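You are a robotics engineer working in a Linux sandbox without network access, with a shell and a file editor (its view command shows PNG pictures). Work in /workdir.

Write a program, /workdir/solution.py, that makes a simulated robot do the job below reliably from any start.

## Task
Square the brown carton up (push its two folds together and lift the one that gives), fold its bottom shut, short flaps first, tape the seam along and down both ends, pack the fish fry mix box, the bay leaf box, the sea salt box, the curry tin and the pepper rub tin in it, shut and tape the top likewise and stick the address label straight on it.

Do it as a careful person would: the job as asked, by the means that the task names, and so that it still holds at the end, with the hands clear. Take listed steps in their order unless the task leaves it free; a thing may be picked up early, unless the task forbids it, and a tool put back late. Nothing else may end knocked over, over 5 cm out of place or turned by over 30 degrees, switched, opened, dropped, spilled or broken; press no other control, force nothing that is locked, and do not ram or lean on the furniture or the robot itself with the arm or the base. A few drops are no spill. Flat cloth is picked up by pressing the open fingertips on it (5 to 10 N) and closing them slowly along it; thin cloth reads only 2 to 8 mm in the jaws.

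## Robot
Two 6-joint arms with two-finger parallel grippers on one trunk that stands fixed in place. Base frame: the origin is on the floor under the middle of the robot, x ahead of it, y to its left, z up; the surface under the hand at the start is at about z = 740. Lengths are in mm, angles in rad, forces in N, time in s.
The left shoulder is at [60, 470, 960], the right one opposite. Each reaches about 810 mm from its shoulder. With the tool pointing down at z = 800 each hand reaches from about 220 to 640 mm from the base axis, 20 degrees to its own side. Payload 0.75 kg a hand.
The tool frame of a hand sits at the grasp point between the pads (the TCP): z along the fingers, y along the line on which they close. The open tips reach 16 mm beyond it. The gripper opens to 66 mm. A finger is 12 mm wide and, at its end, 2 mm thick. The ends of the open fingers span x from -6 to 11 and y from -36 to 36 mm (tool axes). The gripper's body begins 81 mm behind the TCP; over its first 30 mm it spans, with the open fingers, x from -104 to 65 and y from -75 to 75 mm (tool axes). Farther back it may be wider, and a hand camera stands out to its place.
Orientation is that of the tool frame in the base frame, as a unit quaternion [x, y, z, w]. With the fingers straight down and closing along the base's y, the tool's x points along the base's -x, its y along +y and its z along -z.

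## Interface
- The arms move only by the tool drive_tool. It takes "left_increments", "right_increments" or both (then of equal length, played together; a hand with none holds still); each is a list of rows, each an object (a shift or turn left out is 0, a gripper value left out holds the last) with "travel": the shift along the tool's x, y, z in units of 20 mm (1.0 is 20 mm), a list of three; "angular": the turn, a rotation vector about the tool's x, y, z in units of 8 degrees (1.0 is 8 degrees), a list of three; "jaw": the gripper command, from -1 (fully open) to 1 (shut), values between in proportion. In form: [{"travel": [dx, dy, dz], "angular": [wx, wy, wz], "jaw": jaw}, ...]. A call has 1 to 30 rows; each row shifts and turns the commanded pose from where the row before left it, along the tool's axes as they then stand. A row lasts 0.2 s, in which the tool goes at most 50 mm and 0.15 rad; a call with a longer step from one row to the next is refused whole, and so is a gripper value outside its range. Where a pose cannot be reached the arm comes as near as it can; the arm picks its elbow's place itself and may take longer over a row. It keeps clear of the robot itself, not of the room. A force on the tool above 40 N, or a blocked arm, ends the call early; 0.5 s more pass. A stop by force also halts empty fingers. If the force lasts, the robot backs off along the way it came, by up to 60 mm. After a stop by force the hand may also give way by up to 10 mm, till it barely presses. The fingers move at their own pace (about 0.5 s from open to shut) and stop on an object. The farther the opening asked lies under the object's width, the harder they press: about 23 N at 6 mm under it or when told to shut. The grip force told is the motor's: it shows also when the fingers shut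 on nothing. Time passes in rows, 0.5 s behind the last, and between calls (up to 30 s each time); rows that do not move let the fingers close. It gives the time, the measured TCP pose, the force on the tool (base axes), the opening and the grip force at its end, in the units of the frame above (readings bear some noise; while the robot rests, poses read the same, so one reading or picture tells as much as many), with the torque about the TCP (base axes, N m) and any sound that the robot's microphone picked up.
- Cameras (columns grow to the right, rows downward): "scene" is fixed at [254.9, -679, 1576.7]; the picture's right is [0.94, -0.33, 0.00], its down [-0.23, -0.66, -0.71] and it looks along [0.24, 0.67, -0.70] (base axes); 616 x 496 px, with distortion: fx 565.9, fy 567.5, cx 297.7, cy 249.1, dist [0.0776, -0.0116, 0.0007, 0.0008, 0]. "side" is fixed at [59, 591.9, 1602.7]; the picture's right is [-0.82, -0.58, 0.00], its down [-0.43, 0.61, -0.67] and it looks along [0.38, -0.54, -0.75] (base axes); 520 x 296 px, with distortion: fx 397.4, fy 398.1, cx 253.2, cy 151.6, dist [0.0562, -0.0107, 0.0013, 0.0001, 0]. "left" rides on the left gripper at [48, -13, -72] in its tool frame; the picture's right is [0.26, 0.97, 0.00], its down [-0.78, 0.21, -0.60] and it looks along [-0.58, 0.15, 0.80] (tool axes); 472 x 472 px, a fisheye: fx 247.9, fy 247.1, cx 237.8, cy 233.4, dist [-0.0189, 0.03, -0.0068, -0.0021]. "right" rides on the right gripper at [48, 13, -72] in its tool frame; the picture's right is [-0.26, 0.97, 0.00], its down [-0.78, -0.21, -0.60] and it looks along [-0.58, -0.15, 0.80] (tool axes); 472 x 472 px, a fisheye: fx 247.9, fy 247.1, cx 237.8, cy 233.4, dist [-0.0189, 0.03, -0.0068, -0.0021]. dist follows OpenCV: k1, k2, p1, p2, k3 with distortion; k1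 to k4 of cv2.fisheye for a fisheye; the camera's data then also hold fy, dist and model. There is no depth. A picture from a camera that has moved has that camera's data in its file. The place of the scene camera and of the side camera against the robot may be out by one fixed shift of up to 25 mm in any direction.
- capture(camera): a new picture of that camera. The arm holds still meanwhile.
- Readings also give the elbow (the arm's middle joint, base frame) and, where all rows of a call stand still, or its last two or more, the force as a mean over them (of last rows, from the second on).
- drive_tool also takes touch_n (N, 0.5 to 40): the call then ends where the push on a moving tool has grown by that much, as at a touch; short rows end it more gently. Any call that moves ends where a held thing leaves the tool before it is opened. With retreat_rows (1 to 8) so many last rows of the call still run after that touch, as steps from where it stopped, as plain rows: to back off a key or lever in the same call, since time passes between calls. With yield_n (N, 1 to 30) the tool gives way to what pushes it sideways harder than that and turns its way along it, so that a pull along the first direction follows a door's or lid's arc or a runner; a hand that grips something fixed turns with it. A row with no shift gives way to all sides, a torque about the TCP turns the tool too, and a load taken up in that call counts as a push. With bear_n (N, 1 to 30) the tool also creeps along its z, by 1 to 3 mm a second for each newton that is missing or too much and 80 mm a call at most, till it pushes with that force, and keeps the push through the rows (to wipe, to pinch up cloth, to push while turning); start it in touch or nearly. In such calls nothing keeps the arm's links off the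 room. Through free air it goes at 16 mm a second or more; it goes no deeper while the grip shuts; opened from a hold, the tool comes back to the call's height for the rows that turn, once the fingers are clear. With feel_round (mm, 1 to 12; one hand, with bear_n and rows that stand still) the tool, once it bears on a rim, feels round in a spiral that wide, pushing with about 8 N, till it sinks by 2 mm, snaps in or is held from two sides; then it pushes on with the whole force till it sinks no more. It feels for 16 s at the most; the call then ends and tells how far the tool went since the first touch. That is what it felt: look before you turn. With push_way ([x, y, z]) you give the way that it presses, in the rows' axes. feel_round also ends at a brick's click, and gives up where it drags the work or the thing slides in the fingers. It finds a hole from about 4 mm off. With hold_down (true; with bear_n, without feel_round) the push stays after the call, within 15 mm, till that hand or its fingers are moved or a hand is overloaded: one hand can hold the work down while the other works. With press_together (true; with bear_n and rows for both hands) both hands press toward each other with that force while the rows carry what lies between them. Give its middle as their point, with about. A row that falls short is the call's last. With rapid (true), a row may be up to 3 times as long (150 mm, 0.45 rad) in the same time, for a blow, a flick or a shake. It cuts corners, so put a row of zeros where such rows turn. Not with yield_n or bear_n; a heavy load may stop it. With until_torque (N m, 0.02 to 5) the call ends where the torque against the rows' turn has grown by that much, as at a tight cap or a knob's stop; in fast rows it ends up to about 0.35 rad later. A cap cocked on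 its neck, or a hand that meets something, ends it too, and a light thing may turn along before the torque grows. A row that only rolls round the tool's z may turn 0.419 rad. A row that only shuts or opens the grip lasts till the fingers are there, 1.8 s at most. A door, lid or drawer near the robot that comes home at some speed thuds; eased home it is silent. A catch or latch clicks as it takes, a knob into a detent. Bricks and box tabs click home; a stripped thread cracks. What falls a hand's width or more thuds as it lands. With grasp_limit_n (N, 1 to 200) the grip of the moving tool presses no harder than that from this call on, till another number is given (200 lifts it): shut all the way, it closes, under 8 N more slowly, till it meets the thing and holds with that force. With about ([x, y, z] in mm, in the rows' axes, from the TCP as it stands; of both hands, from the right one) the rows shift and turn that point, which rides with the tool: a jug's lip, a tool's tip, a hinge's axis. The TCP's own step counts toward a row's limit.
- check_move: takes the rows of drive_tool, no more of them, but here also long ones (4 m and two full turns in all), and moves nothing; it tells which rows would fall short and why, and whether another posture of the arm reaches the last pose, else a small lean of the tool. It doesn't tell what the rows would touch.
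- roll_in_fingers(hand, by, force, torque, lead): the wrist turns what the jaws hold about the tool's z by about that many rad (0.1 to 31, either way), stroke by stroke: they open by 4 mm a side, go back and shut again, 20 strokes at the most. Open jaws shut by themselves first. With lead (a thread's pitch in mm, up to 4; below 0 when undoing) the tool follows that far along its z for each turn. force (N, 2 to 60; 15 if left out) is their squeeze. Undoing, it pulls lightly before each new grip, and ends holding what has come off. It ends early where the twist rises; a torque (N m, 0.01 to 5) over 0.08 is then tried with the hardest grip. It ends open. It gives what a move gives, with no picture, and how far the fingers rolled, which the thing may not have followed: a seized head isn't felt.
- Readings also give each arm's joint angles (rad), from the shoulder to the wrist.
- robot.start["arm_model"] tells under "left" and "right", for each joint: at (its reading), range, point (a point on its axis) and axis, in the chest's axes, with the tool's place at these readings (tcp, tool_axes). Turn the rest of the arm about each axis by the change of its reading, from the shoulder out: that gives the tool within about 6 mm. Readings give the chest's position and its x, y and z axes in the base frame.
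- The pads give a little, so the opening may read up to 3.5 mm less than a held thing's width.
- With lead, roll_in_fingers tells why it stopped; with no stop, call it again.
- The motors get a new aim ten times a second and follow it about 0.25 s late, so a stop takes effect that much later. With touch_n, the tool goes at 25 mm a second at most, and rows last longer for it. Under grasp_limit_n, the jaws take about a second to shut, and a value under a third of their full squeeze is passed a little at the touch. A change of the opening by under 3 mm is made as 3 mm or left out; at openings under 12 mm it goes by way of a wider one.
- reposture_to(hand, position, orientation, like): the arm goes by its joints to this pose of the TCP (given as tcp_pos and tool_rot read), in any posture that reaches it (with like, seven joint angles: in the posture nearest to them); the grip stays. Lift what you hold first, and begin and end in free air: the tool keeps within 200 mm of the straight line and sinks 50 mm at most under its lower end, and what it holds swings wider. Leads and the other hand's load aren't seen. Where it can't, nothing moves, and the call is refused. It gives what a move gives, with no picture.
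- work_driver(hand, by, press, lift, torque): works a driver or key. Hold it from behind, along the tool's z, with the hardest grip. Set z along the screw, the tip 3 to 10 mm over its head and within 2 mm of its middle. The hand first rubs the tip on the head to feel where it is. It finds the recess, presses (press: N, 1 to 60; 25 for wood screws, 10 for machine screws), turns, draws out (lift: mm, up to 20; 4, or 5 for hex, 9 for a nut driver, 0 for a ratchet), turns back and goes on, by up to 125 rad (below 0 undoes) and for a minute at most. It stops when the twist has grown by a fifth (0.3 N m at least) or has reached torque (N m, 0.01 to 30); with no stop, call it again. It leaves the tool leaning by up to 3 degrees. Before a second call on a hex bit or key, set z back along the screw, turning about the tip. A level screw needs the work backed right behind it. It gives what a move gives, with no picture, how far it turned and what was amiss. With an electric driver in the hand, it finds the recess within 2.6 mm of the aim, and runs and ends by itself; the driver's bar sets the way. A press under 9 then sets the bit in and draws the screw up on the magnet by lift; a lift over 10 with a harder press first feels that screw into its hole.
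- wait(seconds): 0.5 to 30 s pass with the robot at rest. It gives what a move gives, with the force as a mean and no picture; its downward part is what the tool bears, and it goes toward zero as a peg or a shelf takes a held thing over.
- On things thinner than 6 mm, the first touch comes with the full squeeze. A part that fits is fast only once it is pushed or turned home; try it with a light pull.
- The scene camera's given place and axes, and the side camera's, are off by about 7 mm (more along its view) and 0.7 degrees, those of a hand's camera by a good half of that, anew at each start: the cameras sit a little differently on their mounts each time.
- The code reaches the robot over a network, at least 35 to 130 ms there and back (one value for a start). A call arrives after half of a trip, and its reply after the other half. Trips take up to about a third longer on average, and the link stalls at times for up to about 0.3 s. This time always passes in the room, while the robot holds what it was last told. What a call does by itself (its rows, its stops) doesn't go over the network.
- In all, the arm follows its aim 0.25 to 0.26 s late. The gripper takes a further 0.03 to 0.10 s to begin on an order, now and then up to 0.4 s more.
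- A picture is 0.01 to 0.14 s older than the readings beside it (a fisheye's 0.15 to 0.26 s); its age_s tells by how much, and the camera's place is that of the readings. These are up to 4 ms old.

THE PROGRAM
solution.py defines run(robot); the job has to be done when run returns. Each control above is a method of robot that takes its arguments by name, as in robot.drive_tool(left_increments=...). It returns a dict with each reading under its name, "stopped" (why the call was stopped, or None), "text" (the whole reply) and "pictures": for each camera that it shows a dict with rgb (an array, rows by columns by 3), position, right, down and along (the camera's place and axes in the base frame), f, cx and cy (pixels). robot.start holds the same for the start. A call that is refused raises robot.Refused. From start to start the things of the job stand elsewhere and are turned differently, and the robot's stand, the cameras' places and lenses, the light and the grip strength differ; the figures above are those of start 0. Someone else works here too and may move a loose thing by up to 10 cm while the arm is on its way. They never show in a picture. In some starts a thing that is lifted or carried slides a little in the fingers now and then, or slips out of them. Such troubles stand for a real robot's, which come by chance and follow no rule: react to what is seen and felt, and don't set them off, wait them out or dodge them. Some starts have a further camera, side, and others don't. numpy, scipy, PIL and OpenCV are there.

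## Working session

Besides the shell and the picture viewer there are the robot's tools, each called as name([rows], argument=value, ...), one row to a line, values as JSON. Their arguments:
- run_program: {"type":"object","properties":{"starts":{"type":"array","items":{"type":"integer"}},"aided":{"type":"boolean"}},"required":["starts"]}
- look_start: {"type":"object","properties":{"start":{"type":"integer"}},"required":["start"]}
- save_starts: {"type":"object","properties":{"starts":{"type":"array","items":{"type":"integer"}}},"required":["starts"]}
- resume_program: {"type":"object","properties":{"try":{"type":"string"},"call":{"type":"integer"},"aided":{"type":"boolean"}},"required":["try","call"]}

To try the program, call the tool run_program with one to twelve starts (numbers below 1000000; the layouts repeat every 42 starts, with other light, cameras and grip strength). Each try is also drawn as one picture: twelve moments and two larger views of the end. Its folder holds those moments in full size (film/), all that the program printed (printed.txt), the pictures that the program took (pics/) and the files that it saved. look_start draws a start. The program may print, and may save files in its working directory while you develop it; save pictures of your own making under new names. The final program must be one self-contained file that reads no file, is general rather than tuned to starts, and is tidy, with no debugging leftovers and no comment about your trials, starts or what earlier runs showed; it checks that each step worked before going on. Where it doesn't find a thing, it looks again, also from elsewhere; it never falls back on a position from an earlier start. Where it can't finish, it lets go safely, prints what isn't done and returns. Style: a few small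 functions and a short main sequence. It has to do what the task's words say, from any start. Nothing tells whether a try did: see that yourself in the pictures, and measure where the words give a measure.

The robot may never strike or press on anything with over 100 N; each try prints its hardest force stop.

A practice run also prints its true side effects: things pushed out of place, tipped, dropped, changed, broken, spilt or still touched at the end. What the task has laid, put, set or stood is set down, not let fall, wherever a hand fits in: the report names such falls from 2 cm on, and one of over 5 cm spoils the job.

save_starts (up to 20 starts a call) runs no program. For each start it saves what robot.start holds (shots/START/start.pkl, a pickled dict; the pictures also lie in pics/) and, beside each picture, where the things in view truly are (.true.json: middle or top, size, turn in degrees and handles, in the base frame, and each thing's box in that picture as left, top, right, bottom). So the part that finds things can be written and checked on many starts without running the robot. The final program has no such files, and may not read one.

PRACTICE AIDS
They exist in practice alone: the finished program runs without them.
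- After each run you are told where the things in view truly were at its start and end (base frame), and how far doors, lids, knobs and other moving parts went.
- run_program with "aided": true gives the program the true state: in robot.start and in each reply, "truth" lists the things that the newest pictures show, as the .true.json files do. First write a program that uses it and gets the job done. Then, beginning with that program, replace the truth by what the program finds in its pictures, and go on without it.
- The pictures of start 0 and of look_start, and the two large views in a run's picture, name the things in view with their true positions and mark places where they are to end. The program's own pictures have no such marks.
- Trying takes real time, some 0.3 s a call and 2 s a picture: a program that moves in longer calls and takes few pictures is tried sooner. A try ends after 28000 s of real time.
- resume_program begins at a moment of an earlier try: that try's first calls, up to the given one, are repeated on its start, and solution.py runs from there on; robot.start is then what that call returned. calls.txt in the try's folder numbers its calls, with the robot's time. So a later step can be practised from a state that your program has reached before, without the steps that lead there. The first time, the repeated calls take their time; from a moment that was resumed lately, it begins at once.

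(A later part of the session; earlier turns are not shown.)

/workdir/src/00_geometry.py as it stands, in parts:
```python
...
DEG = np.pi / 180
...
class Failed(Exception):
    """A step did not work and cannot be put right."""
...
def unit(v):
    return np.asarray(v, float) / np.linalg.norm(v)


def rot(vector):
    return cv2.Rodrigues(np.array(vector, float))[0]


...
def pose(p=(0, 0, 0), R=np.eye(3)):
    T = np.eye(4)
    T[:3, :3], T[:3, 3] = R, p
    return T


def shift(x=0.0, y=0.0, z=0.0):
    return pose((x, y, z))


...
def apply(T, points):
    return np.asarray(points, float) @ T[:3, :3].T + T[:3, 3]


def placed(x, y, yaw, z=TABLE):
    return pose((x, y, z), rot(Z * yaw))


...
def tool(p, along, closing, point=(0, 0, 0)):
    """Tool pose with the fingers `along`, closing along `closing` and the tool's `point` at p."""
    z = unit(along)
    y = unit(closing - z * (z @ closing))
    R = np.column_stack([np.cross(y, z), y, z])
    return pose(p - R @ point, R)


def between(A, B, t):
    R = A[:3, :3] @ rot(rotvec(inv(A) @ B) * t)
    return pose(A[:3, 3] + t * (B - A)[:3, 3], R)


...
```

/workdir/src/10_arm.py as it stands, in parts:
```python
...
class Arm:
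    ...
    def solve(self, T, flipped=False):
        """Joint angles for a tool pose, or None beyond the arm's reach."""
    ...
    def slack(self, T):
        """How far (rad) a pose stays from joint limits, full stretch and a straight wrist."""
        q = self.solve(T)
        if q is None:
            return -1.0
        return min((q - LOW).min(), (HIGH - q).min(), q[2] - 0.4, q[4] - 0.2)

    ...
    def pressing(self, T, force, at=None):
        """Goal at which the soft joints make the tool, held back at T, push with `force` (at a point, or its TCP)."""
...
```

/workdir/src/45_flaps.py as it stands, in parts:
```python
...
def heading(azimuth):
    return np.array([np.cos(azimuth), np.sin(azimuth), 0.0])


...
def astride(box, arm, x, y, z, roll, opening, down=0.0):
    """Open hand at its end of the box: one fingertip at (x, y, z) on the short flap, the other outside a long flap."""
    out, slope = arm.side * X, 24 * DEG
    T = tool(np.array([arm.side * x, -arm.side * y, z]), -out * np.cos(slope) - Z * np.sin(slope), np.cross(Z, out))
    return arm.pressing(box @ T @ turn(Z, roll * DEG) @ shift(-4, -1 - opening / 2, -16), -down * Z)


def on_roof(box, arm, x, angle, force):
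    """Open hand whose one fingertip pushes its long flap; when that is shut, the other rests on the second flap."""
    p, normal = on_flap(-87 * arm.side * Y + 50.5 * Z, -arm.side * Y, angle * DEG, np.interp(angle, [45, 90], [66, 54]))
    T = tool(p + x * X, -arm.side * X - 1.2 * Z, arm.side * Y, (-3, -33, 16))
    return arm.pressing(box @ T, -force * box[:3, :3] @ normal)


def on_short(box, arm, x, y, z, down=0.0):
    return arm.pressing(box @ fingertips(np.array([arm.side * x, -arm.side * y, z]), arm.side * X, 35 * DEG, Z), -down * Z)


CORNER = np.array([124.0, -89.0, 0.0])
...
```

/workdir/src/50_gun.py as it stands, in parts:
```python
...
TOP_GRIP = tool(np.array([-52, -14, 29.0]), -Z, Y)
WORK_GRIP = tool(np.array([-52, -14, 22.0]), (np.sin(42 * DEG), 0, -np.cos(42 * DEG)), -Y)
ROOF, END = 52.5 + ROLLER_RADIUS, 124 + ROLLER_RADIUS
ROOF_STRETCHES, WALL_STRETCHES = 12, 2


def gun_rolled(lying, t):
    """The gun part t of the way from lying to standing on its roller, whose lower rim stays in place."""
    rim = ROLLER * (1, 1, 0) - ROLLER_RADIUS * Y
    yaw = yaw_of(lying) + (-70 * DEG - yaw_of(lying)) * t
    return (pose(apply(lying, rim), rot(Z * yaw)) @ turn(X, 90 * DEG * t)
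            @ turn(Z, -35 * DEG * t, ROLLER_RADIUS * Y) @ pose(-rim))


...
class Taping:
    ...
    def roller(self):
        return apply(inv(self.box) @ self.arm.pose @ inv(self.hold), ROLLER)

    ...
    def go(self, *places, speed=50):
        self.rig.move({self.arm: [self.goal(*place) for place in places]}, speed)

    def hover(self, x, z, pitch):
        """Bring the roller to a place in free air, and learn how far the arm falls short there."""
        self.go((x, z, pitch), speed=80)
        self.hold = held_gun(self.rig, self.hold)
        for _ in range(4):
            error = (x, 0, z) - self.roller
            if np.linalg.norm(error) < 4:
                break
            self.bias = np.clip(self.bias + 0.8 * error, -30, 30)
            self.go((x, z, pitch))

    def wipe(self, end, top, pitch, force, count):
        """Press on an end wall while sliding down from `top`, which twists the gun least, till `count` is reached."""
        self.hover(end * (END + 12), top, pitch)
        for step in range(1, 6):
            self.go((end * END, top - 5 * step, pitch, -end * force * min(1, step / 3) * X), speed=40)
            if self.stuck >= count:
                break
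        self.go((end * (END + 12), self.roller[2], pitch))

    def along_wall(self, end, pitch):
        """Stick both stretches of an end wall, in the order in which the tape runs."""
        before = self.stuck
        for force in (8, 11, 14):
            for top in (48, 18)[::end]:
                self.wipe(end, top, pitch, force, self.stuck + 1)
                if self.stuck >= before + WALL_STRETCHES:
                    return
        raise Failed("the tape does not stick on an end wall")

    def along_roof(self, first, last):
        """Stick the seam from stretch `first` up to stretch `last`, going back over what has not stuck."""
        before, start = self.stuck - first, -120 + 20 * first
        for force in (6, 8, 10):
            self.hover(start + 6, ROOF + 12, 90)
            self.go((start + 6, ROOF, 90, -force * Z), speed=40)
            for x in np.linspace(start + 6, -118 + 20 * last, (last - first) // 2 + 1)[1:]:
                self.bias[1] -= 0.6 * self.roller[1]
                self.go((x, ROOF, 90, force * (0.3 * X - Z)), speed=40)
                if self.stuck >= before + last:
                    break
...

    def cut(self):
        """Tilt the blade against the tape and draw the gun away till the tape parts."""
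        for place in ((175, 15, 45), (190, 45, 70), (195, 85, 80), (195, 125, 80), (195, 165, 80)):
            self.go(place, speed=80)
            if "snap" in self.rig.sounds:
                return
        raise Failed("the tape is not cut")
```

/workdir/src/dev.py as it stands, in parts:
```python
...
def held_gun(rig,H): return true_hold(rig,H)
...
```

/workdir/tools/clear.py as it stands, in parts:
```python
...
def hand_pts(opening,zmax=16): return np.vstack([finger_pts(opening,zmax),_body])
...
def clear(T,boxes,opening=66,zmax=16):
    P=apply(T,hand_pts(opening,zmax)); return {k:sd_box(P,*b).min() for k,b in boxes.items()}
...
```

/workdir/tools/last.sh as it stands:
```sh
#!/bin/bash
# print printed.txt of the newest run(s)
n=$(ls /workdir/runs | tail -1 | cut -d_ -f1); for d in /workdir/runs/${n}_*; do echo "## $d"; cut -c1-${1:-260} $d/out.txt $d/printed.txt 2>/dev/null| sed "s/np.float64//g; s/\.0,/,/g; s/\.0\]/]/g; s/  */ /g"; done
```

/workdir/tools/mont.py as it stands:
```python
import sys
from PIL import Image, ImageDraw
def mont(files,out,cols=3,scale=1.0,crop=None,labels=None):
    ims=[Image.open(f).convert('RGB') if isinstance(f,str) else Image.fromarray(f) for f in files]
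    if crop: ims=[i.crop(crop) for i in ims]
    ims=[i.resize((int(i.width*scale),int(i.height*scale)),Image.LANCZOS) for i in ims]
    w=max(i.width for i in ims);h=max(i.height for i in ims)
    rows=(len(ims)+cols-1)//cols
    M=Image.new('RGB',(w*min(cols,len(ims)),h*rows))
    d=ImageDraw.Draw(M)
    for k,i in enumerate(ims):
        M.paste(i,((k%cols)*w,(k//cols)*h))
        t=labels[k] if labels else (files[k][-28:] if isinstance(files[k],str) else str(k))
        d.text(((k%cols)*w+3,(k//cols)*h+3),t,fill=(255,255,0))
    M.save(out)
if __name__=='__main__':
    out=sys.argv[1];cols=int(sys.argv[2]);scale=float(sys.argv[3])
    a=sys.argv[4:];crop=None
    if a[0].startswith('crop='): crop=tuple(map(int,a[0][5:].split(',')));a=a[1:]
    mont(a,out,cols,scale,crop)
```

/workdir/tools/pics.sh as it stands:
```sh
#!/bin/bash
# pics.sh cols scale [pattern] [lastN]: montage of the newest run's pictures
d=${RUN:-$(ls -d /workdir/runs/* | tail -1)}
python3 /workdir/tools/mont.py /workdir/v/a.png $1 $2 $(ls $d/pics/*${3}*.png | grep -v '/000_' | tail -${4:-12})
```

resume_program(try="073_start27", call=111, aided=true)

```text
start 27: the program ran to its end; ended at 264 s after 41 calls; force stops 1, the hardest at 40 N; side effects: parcel gun is still touched; picture: runs/076_start27/film.png
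truly, at the start (base frame, mm): brown carton middle [395.0, -45.0, 742.0], turned -90.0 degrees; fish fry mix box middle [375.0, 275.0, 772.0], turned 135.0 degrees; brown carton inside top [350.0, -45.0, 828.0], turned -90.0 degrees; bay leaf box middle [482.0, 306.0, 767.0], turned 135.0 degrees; sea salt box middle [483.0, 446.0, 769.0], turned 135.0 degrees; curry tin middle [412.0, 383.0, 772.0], turned 132.0 degrees; pepper rub tin middle [554.0, 368.0, 772.0], turned 132.0 degrees; address label middle [639.0, -430.0, 815.0], turned -90.0 degrees; brown carton front bottom flap middle [301.0, -45.0, 742.0], turned to 0.0 degrees (shut 90.0, open 0.0); brown carton left bottom flap middle [305.0, -10.0, 749.0], turned to 0.0 degrees (shut 90.0, open 0.0); brown carton left wall middle [395.0, -10.0, 749.0], turned to 2.0 degrees (shut 90.0, open 0.0); brown carton back bottom flap middle [301.0, -215.0, 752.0], turned to 0.0 degrees (shut 90.0, open 0.0); brown carton back wall middle [395.0, -215.0, 752.0], turned to 178.0 degrees (shut 90.0, open 0.0); seasoning board middle [445.0, 339.0, 746.0], turned 132.0 degrees; brown carton left top flap middle [485.0, -10.0, 749.0], turned to 0.0 degrees (shut 90.0, open 0.0); brown carton front top flap middle [489.0, -45.0, 742.0], turned to 0.0 degrees (shut 90.0, open 0.0)
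truly, at the end (base frame, mm): brown carton middle [360.0, -206.0, 876.0], turned -38.0 degrees; fish fry mix box middle [375.0, 275.0, 772.0], turned 135.0 degrees; brown carton inside top [413.0, -138.0, 921.0], turned -38.0 degrees; bay leaf box middle [482.0, 306.0, 767.0], turned 135.0 degrees; sea salt box middle [483.0, 446.0, 769.0], turned 135.0 degrees; curry tin middle [412.0, 383.0, 772.0], turned 132.0 degrees; pepper rub tin middle [554.0, 368.0, 772.0], turned 132.0 degrees; address label middle [639.0, -430.0, 815.0], turned -90.0 degrees; red tape gun middle [240.0, -164.0, 1138.0], turned -43.0 degrees; brown carton left wall middle [320.0, -64.0, 876.0], turned to 88.1 degrees (shut 90.0, open 0.0); brown carton left bottom flap middle [353.0, -92.0, 923.0], turned to 90.0 degrees (shut 90.0, open 0.0); brown carton left top flap middle [320.0, -64.0, 787.0], turned to 0.0 degrees (shut 90.0, open 0.0); brown carton back bottom flap middle [445.0, -107.0, 927.0], turned to 90.2 degrees (shut 90.0, open 0.0); brown carton back wall middle [471.0, -73.0, 876.0], turned to 91.9 degrees (shut 90.0, open 0.0); brown carton front bottom flap middle [387.0, -172.0, 927.0], turned to 90.2 degrees (shut 90.0, open 0.0); brown carton back top flap middle [471.0, -72.0, 783.0], turned to -0.6 degrees (shut 90.0, open 0.0)
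truly, parts that move: brown carton front bottom flap turns from 90 (shut) to 0 (open) degrees: 0 at the start, 0 to 90.3 on the way, 90.2 at the end; brown carton left bottom flap turns from 90 (shut) to 0 (open) degrees: 0 at the start, 0 to 90 on the way, 90 at the end; brown carton left wall turns from 90 (shut) to 0 (open) degrees: 2 at the start, 2 to 88.1 on the way, 88.1 at the end; brown carton back bottom flap turns from 90 (shut) to 0 (open) degrees: 0 at the start, 0 to 90.3 on the way, 90.2 at the end; brown carton back wall turns from 90 (shut) to 0 (open) degrees: 178 at the start, 91.9 to 178 on the way, 91.9 at the end; brown carton left top flap turns from 90 (shut) to 0 (open) degrees: 0 at the start, 0 to 0 on the way, 0 at the end; brown carton front top flap turns from 90 (shut) to 0 (open) degrees: 0 at the start, 0 to 0 on the way, 0 at the end; brown carton right bottom flap turns from 90 (shut) to 0 (open) degrees: 90 at the start, 90 to 90 on the way, 90 at the end
```

```bash
cd /workdir && tools/last.sh 200; tools/pics.sh 3 1 "" 6
```

```text
## /workdir/runs/076_start27
112 [-148 45 110] F0 true [-144 -2 48] rot [1 0] sl 0.4 
113 [-148 20 110] F0 true [-145 -3 20] rot [1 0] sl 0.5 
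[-1.9 1.1 1.4]
114 [-146 22 110] F0 true [-147 0 22] rot [0 0] sl 0.5 
115 [-136 22 110] F3 true [-139 -2 15] rot [1 1] sl 0.6 RIP 1
116 [-150 22 110] F0 true [-151 -1 25] rot [1 1] sl 0.5 
117 [-146 50 110] F0 true [-151 0 41] rot [1 1] sl 0.4 
118 [-136 50 110] F3 true [-140 -2 41] rot [1 2] sl 0.5 
119 [-136 50 110] F5 true [-139 -2 39] rot [2 4] sl 0.5 RIP 2
120 [-150 50 110] F0 true [-149 -6 51] rot [2 1] sl 0.4 
121 [-114 90 90] F0 true [-120 -8 85] rot [2 1] sl 0.8 
122 [-114 64 90] F6 true [-121 -5 66] rot [1 0] sl 0.8 RIP 3
123 [-14 64 90] F6 true [-23 -1 66] rot [1 0] sl 0.7 RIP 6
124 [-10 84 90] F0 true [-10 4 78] rot [ 1 -1] sl 0.7 RIP 7
125 C [365, -202, 876] -38.0 90 BBF=90 FBF=90 LBF=90 LW=88 RBF=90
0.5053062236857633
 [126] left hand out of reach, approached as far as the arm can: row 4 (row 4: joint 6 at its end (1 is at the shoulder); short by 16.0 mm and 0.14 rad)
126 C [365, -202, 876] -38.0 90 BBF=90 FBF=90 LBF=90 LW=88 RBF=90
128 [-10 64 90] F6 true [-10 2 66] rot [ 0 -1] sl 0.7 
129 [50 64 90] F6 true [46 1 66] rot [ 0 -1] sl 0.6 RIP 8
130 [90 90 90] F0 true [81 8 83] rot [-1 0] sl 0.7 
132 [90 64 90] F6 true [88 7 67] rot [-2 -1] sl 0.6 RIP 9
134 [115 64 90] F6 true [98 11 67] rot [-3 -1] sl 0.6 
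 [135] STOPPED stopped in row 12 (left hand): the force on the tool passed its limit at 40
135 [152 70 35] F0 true [89 34 84] rot [-9 0] sl 0.9 
 [136] the left forearm leant on something, up to 7 N | heard: snap
136 [148 50 35] F0 true [ 68 50 150] rot [-16 21] sl 0.9 
[-1.9 1.1 1.4] [101.5 -3.8 90.1]
137 [136 48 35] F3 true [ 65 46 153] rot [-16 22] sl 0.9 
138 [136 45 35] F5 true [ 65 46 153] rot [-16 22] sl 0.9 
139 [136 40 35] F7 true [ 64 44 152] rot [-16 21] sl 0.9 
140 [136 30 35] F7 true [ 63 43 148] rot [-16 20] sl 0.9 
141 [136 20 35] F7 true [ 61 43 150] rot [-17 22] sl 0.8 
142 [136 10 35] F7 true [ 62 43 154] rot [-17 24] sl 0.8 
143 [136 0 35] F7 true [ 61 42 161] rot [-18 28] sl 0.8 
144 [175 15 45] F0 true [ 68 53 147] rot [-19 31] sl 0.9 
== CHECKPOINT taped call 146 t 249.8
== CHECKPOINT end call 152 t 264.0
```

View /workdir/v/a.png

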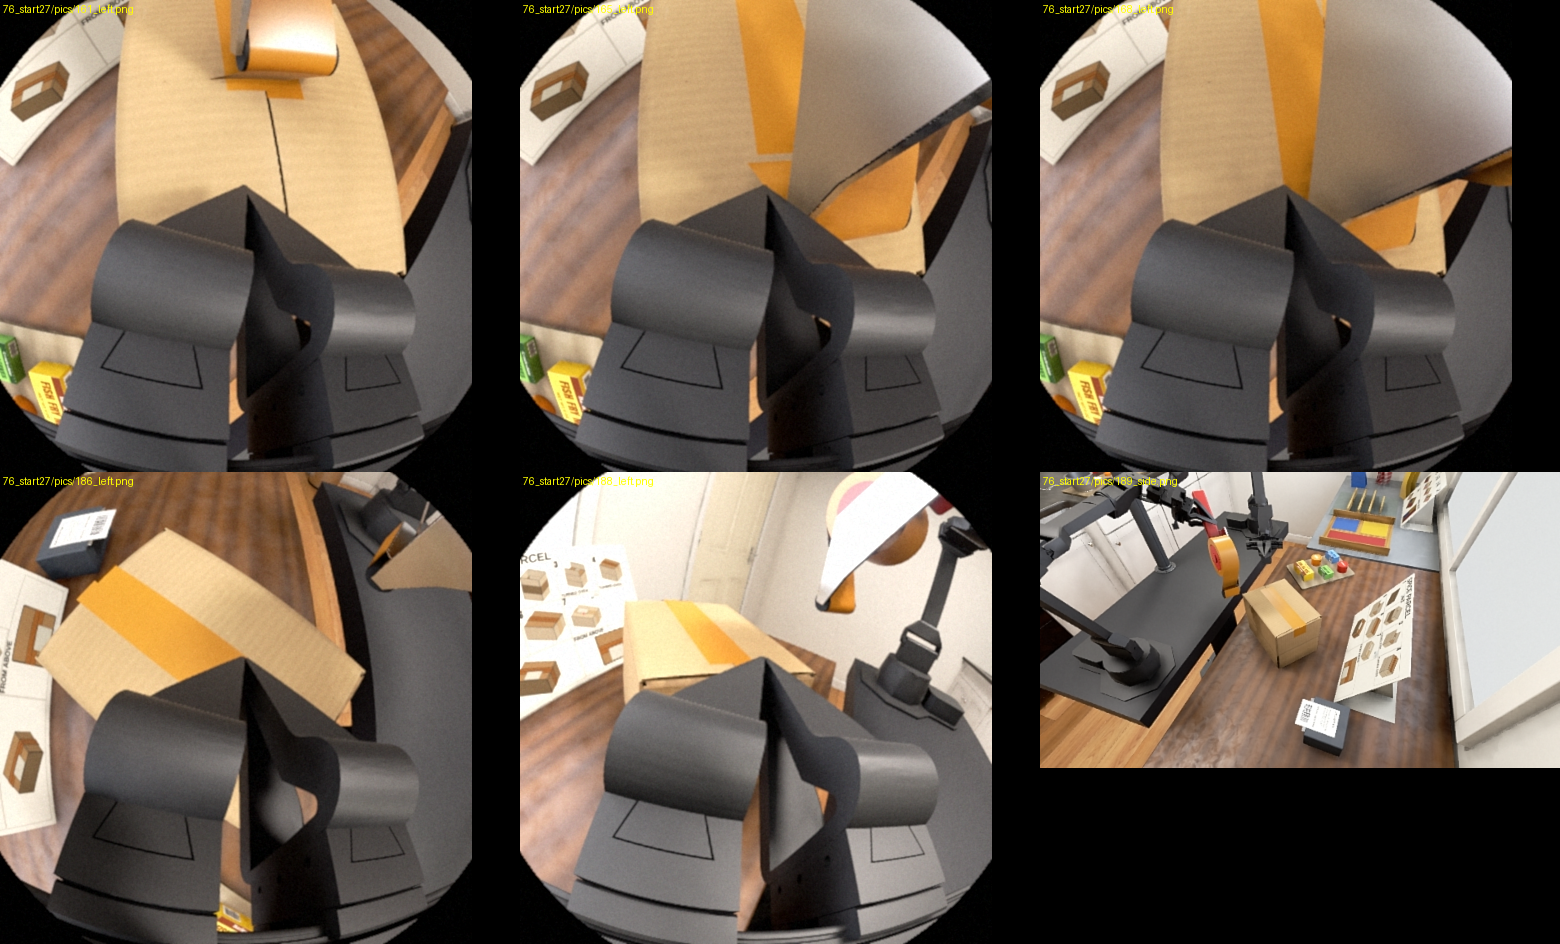

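```bash
cd /workdir
python3 - <<'E'
p='src/50_gun.py'; s=open(p).read()
a=s.index('    def hover('); b=s.index('    def cut(')
s=s[:a]+'''    def hover(self, x, z, pitch):
        """Bring the roller down to a place in free air, and learn how far the arm falls short there."""
        self.go((x, z + 24, pitch), (x, z, pitch), speed=80)
        self.hold = held_gun(self.rig, self.hold)
        self.bias = np.clip(self.bias + (x, 0, z) - self.roller, -30, 30)

    def press(self, x, z, pitch, way, forces):
        """Push the roller on with growing force till the tape sticks. Returns the force that did it, or None."""
        before = self.stuck
        for force in forces:
            self.go((x, z, pitch, force * way), speed=50)
            if self.stuck > before:
                return force
        return None

    def stick(self, x, z, pitch, way):
        """Stick the stretch at a place, coming from free air."""
        for lower in (0, 8, -6):
            self.hover(x - 12 * way[0], z - lower - 12 * way[2], pitch)
            if self.press(x, z - lower * abs(way[0]), pitch, way, (3, 5, 7, 9, 11)):
                return
        raise Failed("the tape does not stick")

    def along_wall(self, end, pitch):
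        """Stick both stretches of an end wall, in the order in which the tape runs."""
        for z in (44, 16)[::end]:
            self.stick(end * END, z, pitch, -end * X)
            self.go((end * (END + 12), z, pitch))

    def along_roof(self, first, last):
        """Stick the seam's stretches from `first` up to `last`."""
        for k in range(first, last):
            x = 20 * k - 110
            if k == 0:
                self.stick(x, ROOF, 90, -Z)
            else:
                self.press(x, ROOF, 90, -Z, (6, 8.5, 11))
            self.bias[:2] += 0.5 * ((x, 0) - self.roller[:2])
        self.go((x, ROOF + 15, 90))

'''+s[b:]
s=s.replace("ROOF_STRETCHES, WALL_STRETCHES = 12, 2\n","")
open(p,'w').write(s)
p='src/45_flaps.py'; s=open(p).read()
s=s.replace("T = tool(p + x * X, -arm.side * X - 1.2 * Z, arm.side * Y, (-3, -33, 16))","T = tool(p + x * X, -arm.side * X - 1.3 * Z, -arm.side * Y, (11, 33, 16))")
s=s.replace('''def on_short(box''','''def beside_seam(box, arm, force):
    """Shut left hand that holds the box down by its far flap, out of the tape gun's way."""
    T = tool(np.array([30, -68, 52.5]), (-1, 1, -1.5), -X - Y, (11, 0, 16))
    return arm.pressing(box @ T, -force * Z)


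def on_short(box''')
open(p,'w').write(s)
E
cat > /tmp/a.py <<'E'
exec(open('tools/lib.py').read()); exec(open('tools/clear.py').read())
for x,y,az in ((380,-180,130),(380,-110,140),(380,-40,145),(440,-180,130),(440,-110,138),(440,-40,145),(410,-110,138)):
    r=[]
    for z in(875.5,792.5):
        B=placed(x,y,az*DEG,z); a=on_roof(B,AL,80,90,10); b=beside_seam(B,AL,8)
        r+=[min(AL.slack(on_roof(B,AL,80,f,5)) for f in(10,45,90)),AL.slack(b),min(AL.slack(shift(z=40)@between(a,b,t)) for t in np.linspace(0,1,7))]
    print(x,y,az,np.array(r))
E
python3 /tmp/a.py
```

```text
380 -180 130 [0.52 0.26 0.12 0.4  0.2  0.25]
380 -110 140 [0.54 0.54 0.44 0.35 0.38 0.2 ]
380 -40 145 [0.47 0.43 0.33 0.29 0.28 0.08]
440 -180 130 [ 0.33 -1.   -1.    0.33 -1.   -1.  ]
440 -110 138 [0.53 0.44 0.47 0.33 0.35 0.3 ]
440 -40 145 [0.46 0.55 0.4  0.26 0.4  0.16]
410 -110 138 [0.51 0.53 0.49 0.32 0.43 0.26]
```

```bash
cd /workdir && cat exp/fl4.py; S='s/np.float64//g; s/\.0,/,/g; s/\.0\]/]/g; s/  */ /g'; for r in 042 051; do echo "# $r"; cut -c1-170 runs/${r}_start27/out.txt | sed "$S" | grep -v '^ *\[.*\] \[.*\]$' | head -24; done; head -12 runs/037_start27/out.txt | cut -c1-150 | sed "$S"
```

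```text
def experiment(rig,job):
    L,R=rig.arms; B=true_box(rig)
    go=lambda g,t,**k:track(rig,0,0,g,t,**k)
    short=lambda f:{a:on_short_flap(B,a,f*DEG) for a in rig.arms}
    go([short(-30)],'at'); go([short(f) for f in range(0,91,15)],'short',speed=90); go([short(f) for f in (60,30,0)],'back')
    B=true_box(rig); print(B[:3,3],yaw_of(B)/DEG); job.box=B; save(rig,job,'squared')
    st=lambda x,z,r:{a:astride(B,a,x,z,r) for a in rig.arms}
    def g(ps,t,**k):
        go([st(*p) for p in ps],t,**k); print('       ',[apply(inv(B)@a.pose,(4,34,16)).round() for a in rig.arms],L.force,R.force)
    g([(150,110,10)],'before',openings={L:66,R:66})
    g([(120,108,10),(100,100,10),(88,80,10),(86,60,15),(92,44,20)],'short',speed=70); snap(rig,'side')
    for r in (45,70,90): g([(92,44,r)],'roll%d'%r,speed=70)
    snap(rig,'side')
    g([(105,48,90),(120,54,90),(138,54,90)],'out',speed=70)
    g([(140,25,90)],'down',speed=70); g([(140,-8,90)],'down',speed=70); snap(rig,'side')
    g([(140,54,90),(170,80,90)],'up',speed=70); snap(rig,'side'); job.box=true_box(rig)
# 042
 slack [0.31, 0.82] 57 at C [316, -94, 876] -77.0 90 LW=66
 slack [0.31, 0.85] 58 short C [321, -129, 876] -76.0 90 BBF=-2 FBF=-2 LBF=82 LW=88 RBF=82
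 slack [0.31, 0.85] 59 back C [315, -126, 876] -74.0 90 BBF=-1 FBF=-2 LBF=46 LW=85 RBF=40
[ 400.4 -109.2 876. ] 106.0
== CHECKPOINT squared call 59 t 90.8
 slack [0.41, 0.66] 60 before C [315, -126, 876] -74.0 90 BBF=-1 FBF=-2 LBF=46 LW=85 RBF=40
 slack [0.33, 0.73] 61 short C [319, -126, 876] -74.0 90 BBF=-6 FBF=-5 LBF=62 LW=85 RBF=65
 slack [0.32, 0.86] 63 roll45 C [325, -126, 876] -75.0 90 BBF=2 FBF=2 LBF=67 LW=88 RBF=68
 slack [0.3, 0.85] 64 roll70 C [341, -128, 876] -71.0 90 BBF=10 FBF=4 LBF=68 LW=89 RBF=83
 slack [0.28, 0.56] [65] STOPPED stopped in row 5 (right hand): the arm was blocked (hand on something outsi
65 roll90 C [349, -126, 880] -69.0 91 BBF=9 FBF=4 LBF=69 LW=89 RBF=85
 slack [0.29, 0.55] [67] STOPPED stopped in row 6 (left hand): the arm was blocked (hand on something outsid
67 out C [342, -125, 881] -69.0 91 BBF=7 FBF=6 LBF=69 LW=90 RBF=86
 slack [0.36, 0.64] [68] STOPPED stopped in row 5 (left hand): the arm was blocked (hand on something outsid
68 down C [333, -127, 878] -65.0 90 BBF=6 FBF=8 LBF=69 LW=90 RBF=85
 slack [0.4, 0.73] [69] STOPPED stopped in row 6 (left hand): the arm was blocked (hand on something outsid
69 down C [336, -126, 876] -65.0 90 BBF=7 FBF=6 LBF=69 LW=90 RBF=84
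 slack [0.34, 0.51] [71] STOPPED stopped in row 6 (right hand): the arm was blocked (hand on something outsi
71 up C [326, -125, 889] -64.0 90 BBF=7 FBF=6 LBF=69 LW=90 RBF=82
== CHECKPOINT end call 72 t 107.5
# 051
 slack [0.41, 0.66] 60 before C [315, -126, 876] -74.0 90 BBF=-1 FBF=-2 LBF=46 LW=85 RBF=40
 slack [0.31, 0.74] 61 short C [322, -133, 876] -75.0 90 BBF=-1 FBF=-1 LBF=88 LW=88 RBF=90
 slack [0.89] 62 roll C [321, -134, 876] -75.0 90 BBF=-1 FBF=15 LBF=88 LW=88 RBF=87
 slack [0.37] 63 roll C [322, -135, 876] -74.0 90 BBF=-1 FBF=58 LBF=89 LW=88 RBF=91
 slack [0.37] 64 out C [324, -138, 876] -74.0 90 BBF=-1 FBF=48 LBF=89 LW=88 RBF=86
 slack [0.47] 65 down C [323, -138, 876] -74.0 90 BBF=-1 FBF=90 LBF=90 LW=88 RBF=90
 slack [0.29] 66 roll C [323, -138, 876] -74.0 90 BBF=8 FBF=90 LBF=90 LW=88 RBF=90
 slack [0.24] 67 roll C [323, -139, 876] -73.0 90 BBF=58 FBF=90 LBF=90 LW=88 RBF=90
 slack [0.26] 68 out C [322, -139, 876] -73.0 90 BBF=28 FBF=90 LBF=90 LW=90 RBF=90
 slack [0.36] 69 down C [323, -139, 876] -73.0 90 FBF=90 LBF=90 LW=90 RBF=90
== CHECKPOINT down call 69 t 111.6
 slack [0.37, 0.45] 71 off C [329, -143, 876] -73.0 90 BBF=28 FBF=50 LBF=88 LW=90 RBF=87
[ 412.3 -118. 876. ] 107.00000000000001
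72 over C [329, -143, 876] -73.0 90 BBF=28 FBF=50 LBF=88 LW=90 RBF=87
 slack [0.22, 0.43] 73 at corners C [329, -143, 876] -73.0 90 BBF=28 FBF=50 LBF=88 LW=90 RBF=87
 slack [0.22, 0.56] 74 squeeze C [331, -145, 876] -72.0 90 FBF=48 LBF=88 LW=89 RBF=86
 slack [0.24, 0.56] 75 lift C [331, -146, 884] -72.0 92 FBF=48 LBF=88 LW=89 RBF=86
 slack [0.25, 0.39] 76 yaw C [385, -147, 887] -18.0 90 BBF=25 FBF=48 LBF=88 LW=89 RBF=87
 slack [0.23, 0.37] 77 down C [386, -147, 878] -17.0 89 BBF=25 FBF=48 LBF=88 LW=89 RBF=87
 slack [0.23, 0.35] 78 free C [380, -144, 876] -18.0 90 FBF=48 LBF=88 LW=89 RBF=87
[408.7 -61.9 876. ] 162.0
== CHECKPOINT end call 79 t 128.3
 [42] STOPPED stopped in row 9 (left hand): the force on the tool changed by as much as w
 [43] STOPPED stopped in row 9 (right hand): the force on the tool changed by as much as 
43 touch [-130.1 6.7 1.6] [295. 5. -0.3] D 423.1 th 0.0 2.0 [395, -45, 742] -90.0 0
48 at [-124.6 -0.4 3.1] [293.5 -0.9 9.3] D 416.1 th 0.0 2.0 [395, -45, 742] -90.0 0
49 squeezed [-118.7 4.5 8.5] [291.8 -1.4 9.7] D 408.5 th 9.9 3.1 [400, -47, 744] -91.0 1
50 (19, 4, 7) [-117.1 6.1 4.8] [291.7 -5.6 26.8] D 407.6 th 12.7 7.9 [399, -48, 742] -92.0 0
 mid [array([-32., 9., 17.])]
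51 (42, 5.6, 18) [-115.7 -1.7 15.4] [286.3 -6.5 57.1] D 402.2 th 22.7 20.9 [394, -50, 747] -91.0 3
 mid [array([-34., 3., 43.])]
== CHECKPOINT crack call 51 t 70.9
52 (146, 0, 76) [-85.2 -1.4 138.3] [252.1 1.6 144.9] D 335.4 th 71.4 74.2 [331, -69, 876] -119.0 89
 mid [array([-21., 61., 137.])]
```

```bash
cd /workdir && cat > tools/flip.py <<'E'
exec(open('/workdir/tools/lib.py').read()); exec(open('/workdir/tools/clear.py').read())
def at_corner(box,arm,height,azs,slope,cam,room=0):
    want=box[:3,:3].T@(heading(azs[arm.side<0]*DEG)*np.cos(slope*DEG)+Z*np.sin(slope*DEG))
    out=arm.side*unit(X-Y)
    swerve=np.clip(np.arctan2(np.cross(out,want)[2],out@want),-.4,.4); rise=np.clip(np.arcsin(want[2]),-.45,.45)
    n=rot(Z*swerve)@out
    mid=arm.side*CORNER+height*Z-33*rot(-Z*swerve)@out+room*n
    return box@tool(mid,-n*np.cos(rise)-Z*np.sin(rise),cam*np.cross(Z,n),(4,0,16))
def flip_path(c0,az0,c1,az1,way,n=18):
    B0=placed(*c0,az0*DEG,875.5); d=unit(CORNER); P=[]
    for t in np.linspace(0,1,n+1):
        yaw=(az1-(az0-71.3))*DEG*t**2
        mid=np.r_[np.array(c0)+(np.array(c1)-c0)*t, np.interp(t,[0,.2,.75,1],[862.5,950,950,805.5])]
        P.append(pose(mid,rot(Z*yaw)@B0[:3,:3]@rot(d*way*np.pi*np.clip((t-.05)/.85,0,1)))@shift(z=13))
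    return P
HP=hand_pts(66)[::3]
def ev(P,arm,azs,slope,cam):
    Ts=[at_corner(B,arm,-13,azs,slope,cam) for B in P]; q=[arm.solve(T) for T in Ts]
    if any(x is None for x in q): return -1,0
    if np.abs(np.diff(q,axis=0)).max()>1.5: return -.5,0
    cl=min(min(np.maximum(p[:,0]-172,p[:,2]-836).min(),p[:,2].min()-740) for p in [apply(T,HP) for T in Ts])
    return min(arm.slack(T) for T in Ts),cl
if __name__=='__main__':
  for x in (365,420):
    for az1 in (80,100):
      for way in(1,-1):
        P=flip_path((x,-100),140,(x+10,-40),az1,way)
        for arm in(AL,AR):
            res=sorted([(round(min(s,c/60),2),round(s,2),round(c),cam,az,sl) for cam in(1,-1) for az in (range(70,131,15) if arm is AL else range(-100,-39,15)) for sl in(10,20,30) for s,c in [ev(P,arm,(az,az),sl,cam)]],reverse=True)
            print(x,az1,way,arm.name,[tuple(map(float,r[1:])) for r in res[:2]])
E
python3 tools/flip.py
```

```text
365 80 1 left [(0.53, 18.0, -1.0, 70.0, 30.0), (0.45, 18.0, -1.0, 85.0, 30.0)]
365 80 1 right [(0.5, 18.0, -1.0, -85.0, 30.0), (0.48, 18.0, -1.0, -100.0, 30.0)]
365 80 -1 left [(0.19, 45.0, 1.0, 100.0, 30.0), (0.19, 45.0, 1.0, 85.0, 30.0)]
365 80 -1 right [(0.52, 45.0, 1.0, -85.0, 30.0), (0.52, 45.0, 1.0, -100.0, 30.0)]
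365 100 1 left [(-0.5, 0.0, 1.0, 130.0, 30.0), (-0.5, 0.0, 1.0, 130.0, 20.0)]
365 100 1 right [(0.24, 18.0, -1.0, -70.0, 30.0), (0.24, 18.0, -1.0, -85.0, 30.0)]
365 100 -1 left [(-0.5, 0.0, 1.0, 130.0, 30.0), (-0.5, 0.0, 1.0, 130.0, 20.0)]
365 100 -1 right [(0.26, 45.0, 1.0, -70.0, 30.0), (0.26, 45.0, 1.0, -85.0, 30.0)]
420 80 1 left [(0.5, 18.0, -1.0, 70.0, 30.0), (0.47, 18.0, -1.0, 85.0, 30.0)]
420 80 1 right [(0.39, 18.0, -1.0, -85.0, 30.0), (0.39, 18.0, -1.0, -100.0, 30.0)]
420 80 -1 left [(0.34, 45.0, 1.0, 100.0, 30.0), (0.34, 45.0, 1.0, 85.0, 30.0)]
420 80 -1 right [(0.41, 45.0, 1.0, -85.0, 30.0), (0.41, 45.0, 1.0, -100.0, 30.0)]
420 100 1 left [(0.04, 18.0, -1.0, 115.0, 30.0), (0.04, 18.0, -1.0, 100.0, 30.0)]
420 100 1 right [(0.04, 18.0, -1.0, -70.0, 30.0), (0.04, 18.0, -1.0, -85.0, 30.0)]
420 100 -1 left [(-0.04, 45.0, 1.0, 115.0, 30.0), (-0.04, 45.0, 1.0, 100.0, 30.0)]
420 100 -1 right [(0.06, 45.0, 1.0, -70.0, 30.0), (0.06, 45.0, 1.0, -85.0, 30.0)]
```

```bash
cd /workdir && cat > /tmp/a.py <<'E'
exec(open('tools/lib.py').read()); exec(open('tools/clear.py').read())
HP={o:hand_pts(o)[::2] for o in(50,66)}
seq=[(150,42,110,10,66),(120,42,102,10,66,2),(80,38,50,20,66,9),(82,35,50,45,66,10),(84,35,50,75,50,11),(86,35,49,100,50,12),(142,42,56,100,50,4),(142,42,30,100,50,6),(140,42,6,100,50,10)]
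for x,y,z in((365,-100,875.5),(415,-100,875.5),(365,-40,792.5),(415,-40,792.5)):
  for az in(90,97,105,112):
    B=placed(x,y,az*DEG,z); r=[]
    for a in(AL,AR):
        Ts=[astride(B,a,*p) for p in seq]; r.append(min(a.slack(T) for T in Ts))
    low=[round(apply(astride(B,AR,*p[:5]),HP[p[4]])[:,2].min()-740) for p in seq]
    st=min(np.maximum(P[:,0]-172,P[:,2]-836).min() for p in seq for P in [apply(astride(B,AL,*p[:5]),HP[p[4]])])
    print(x,y,az,np.array(r),low if z<800 else '',round(st))
for x in(380,430,480,510):
  for y in(-450,-520):
    G=placed(x,y,-35*DEG); print(x,y,np.array([AR.slack(G@TOP_GRIP),AR.slack(G@WORK_GRIP),AR.slack(shift(z=150)@G@WORK_GRIP),min(AR.slack(gun_rolled(G,t)@WORK_GRIP) for t in np.linspace(0,1,11)),AR.slack(shift(z=120)@gun_rolled(G,1)@WORK_GRIP)]))
E
python3 /tmp/a.py
```

```text
365 -100 90 [0.54 0.46]  160
365 -100 97 [0.4  0.44]  138
365 -100 105 [0.24 0.42]  108
365 -100 112 [0.12 0.4 ]  85
415 -100 90 [0.44 0.4 ]  209
415 -100 97 [0.46 0.37]  188
415 -100 105 [0.29 0.35]  155
415 -100 112 [0.15 0.33]  128
365 -40 90 [0.5 0.6] [113, 105, 58, 83, 91, 94, 101, 75, 51] 159
365 -40 97 [0.54 0.66] [113, 105, 58, 83, 91, 94, 101, 75, 51] 138
365 -40 105 [0.46 0.59] [113, 105, 58, 83, 91, 94, 101, 75, 51] 105
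365 -40 112 [0.42 0.52] [113, 105, 58, 83, 91, 94, 101, 75, 51] 77
415 -40 90 [0.39 0.64] [113, 105, 58, 83, 91, 94, 101, 75, 51] 209
415 -40 97 [0.47 0.57] [113, 105, 58, 83, 91, 94, 101, 75, 51] 188
415 -40 105 [0.46 0.49] [113, 105, 58, 83, 91, 94, 101, 75, 51] 155
415 -40 112 [0.39 0.42] [113, 105, 58, 83, 91, 94, 101, 75, 51] 127
380 -450 [0.28 0.45 0.51 0.33 0.43]
380 -520 [0.28 0.35 0.42 0.21 0.09]
430 -450 [0.37 0.47 0.56 0.4  0.37]
430 -520 [0.37 0.46 0.37 0.24 0.13]
480 -450 [0.47 0.42 0.52 0.35 0.32]
480 -520 [0.47 0.38 0.35 0.26 0.14]
510 -450 [0.53 0.4  0.51 0.31 0.3 ]
510 -520 [0.53 0.34 0.35 0.22 0.13]
```

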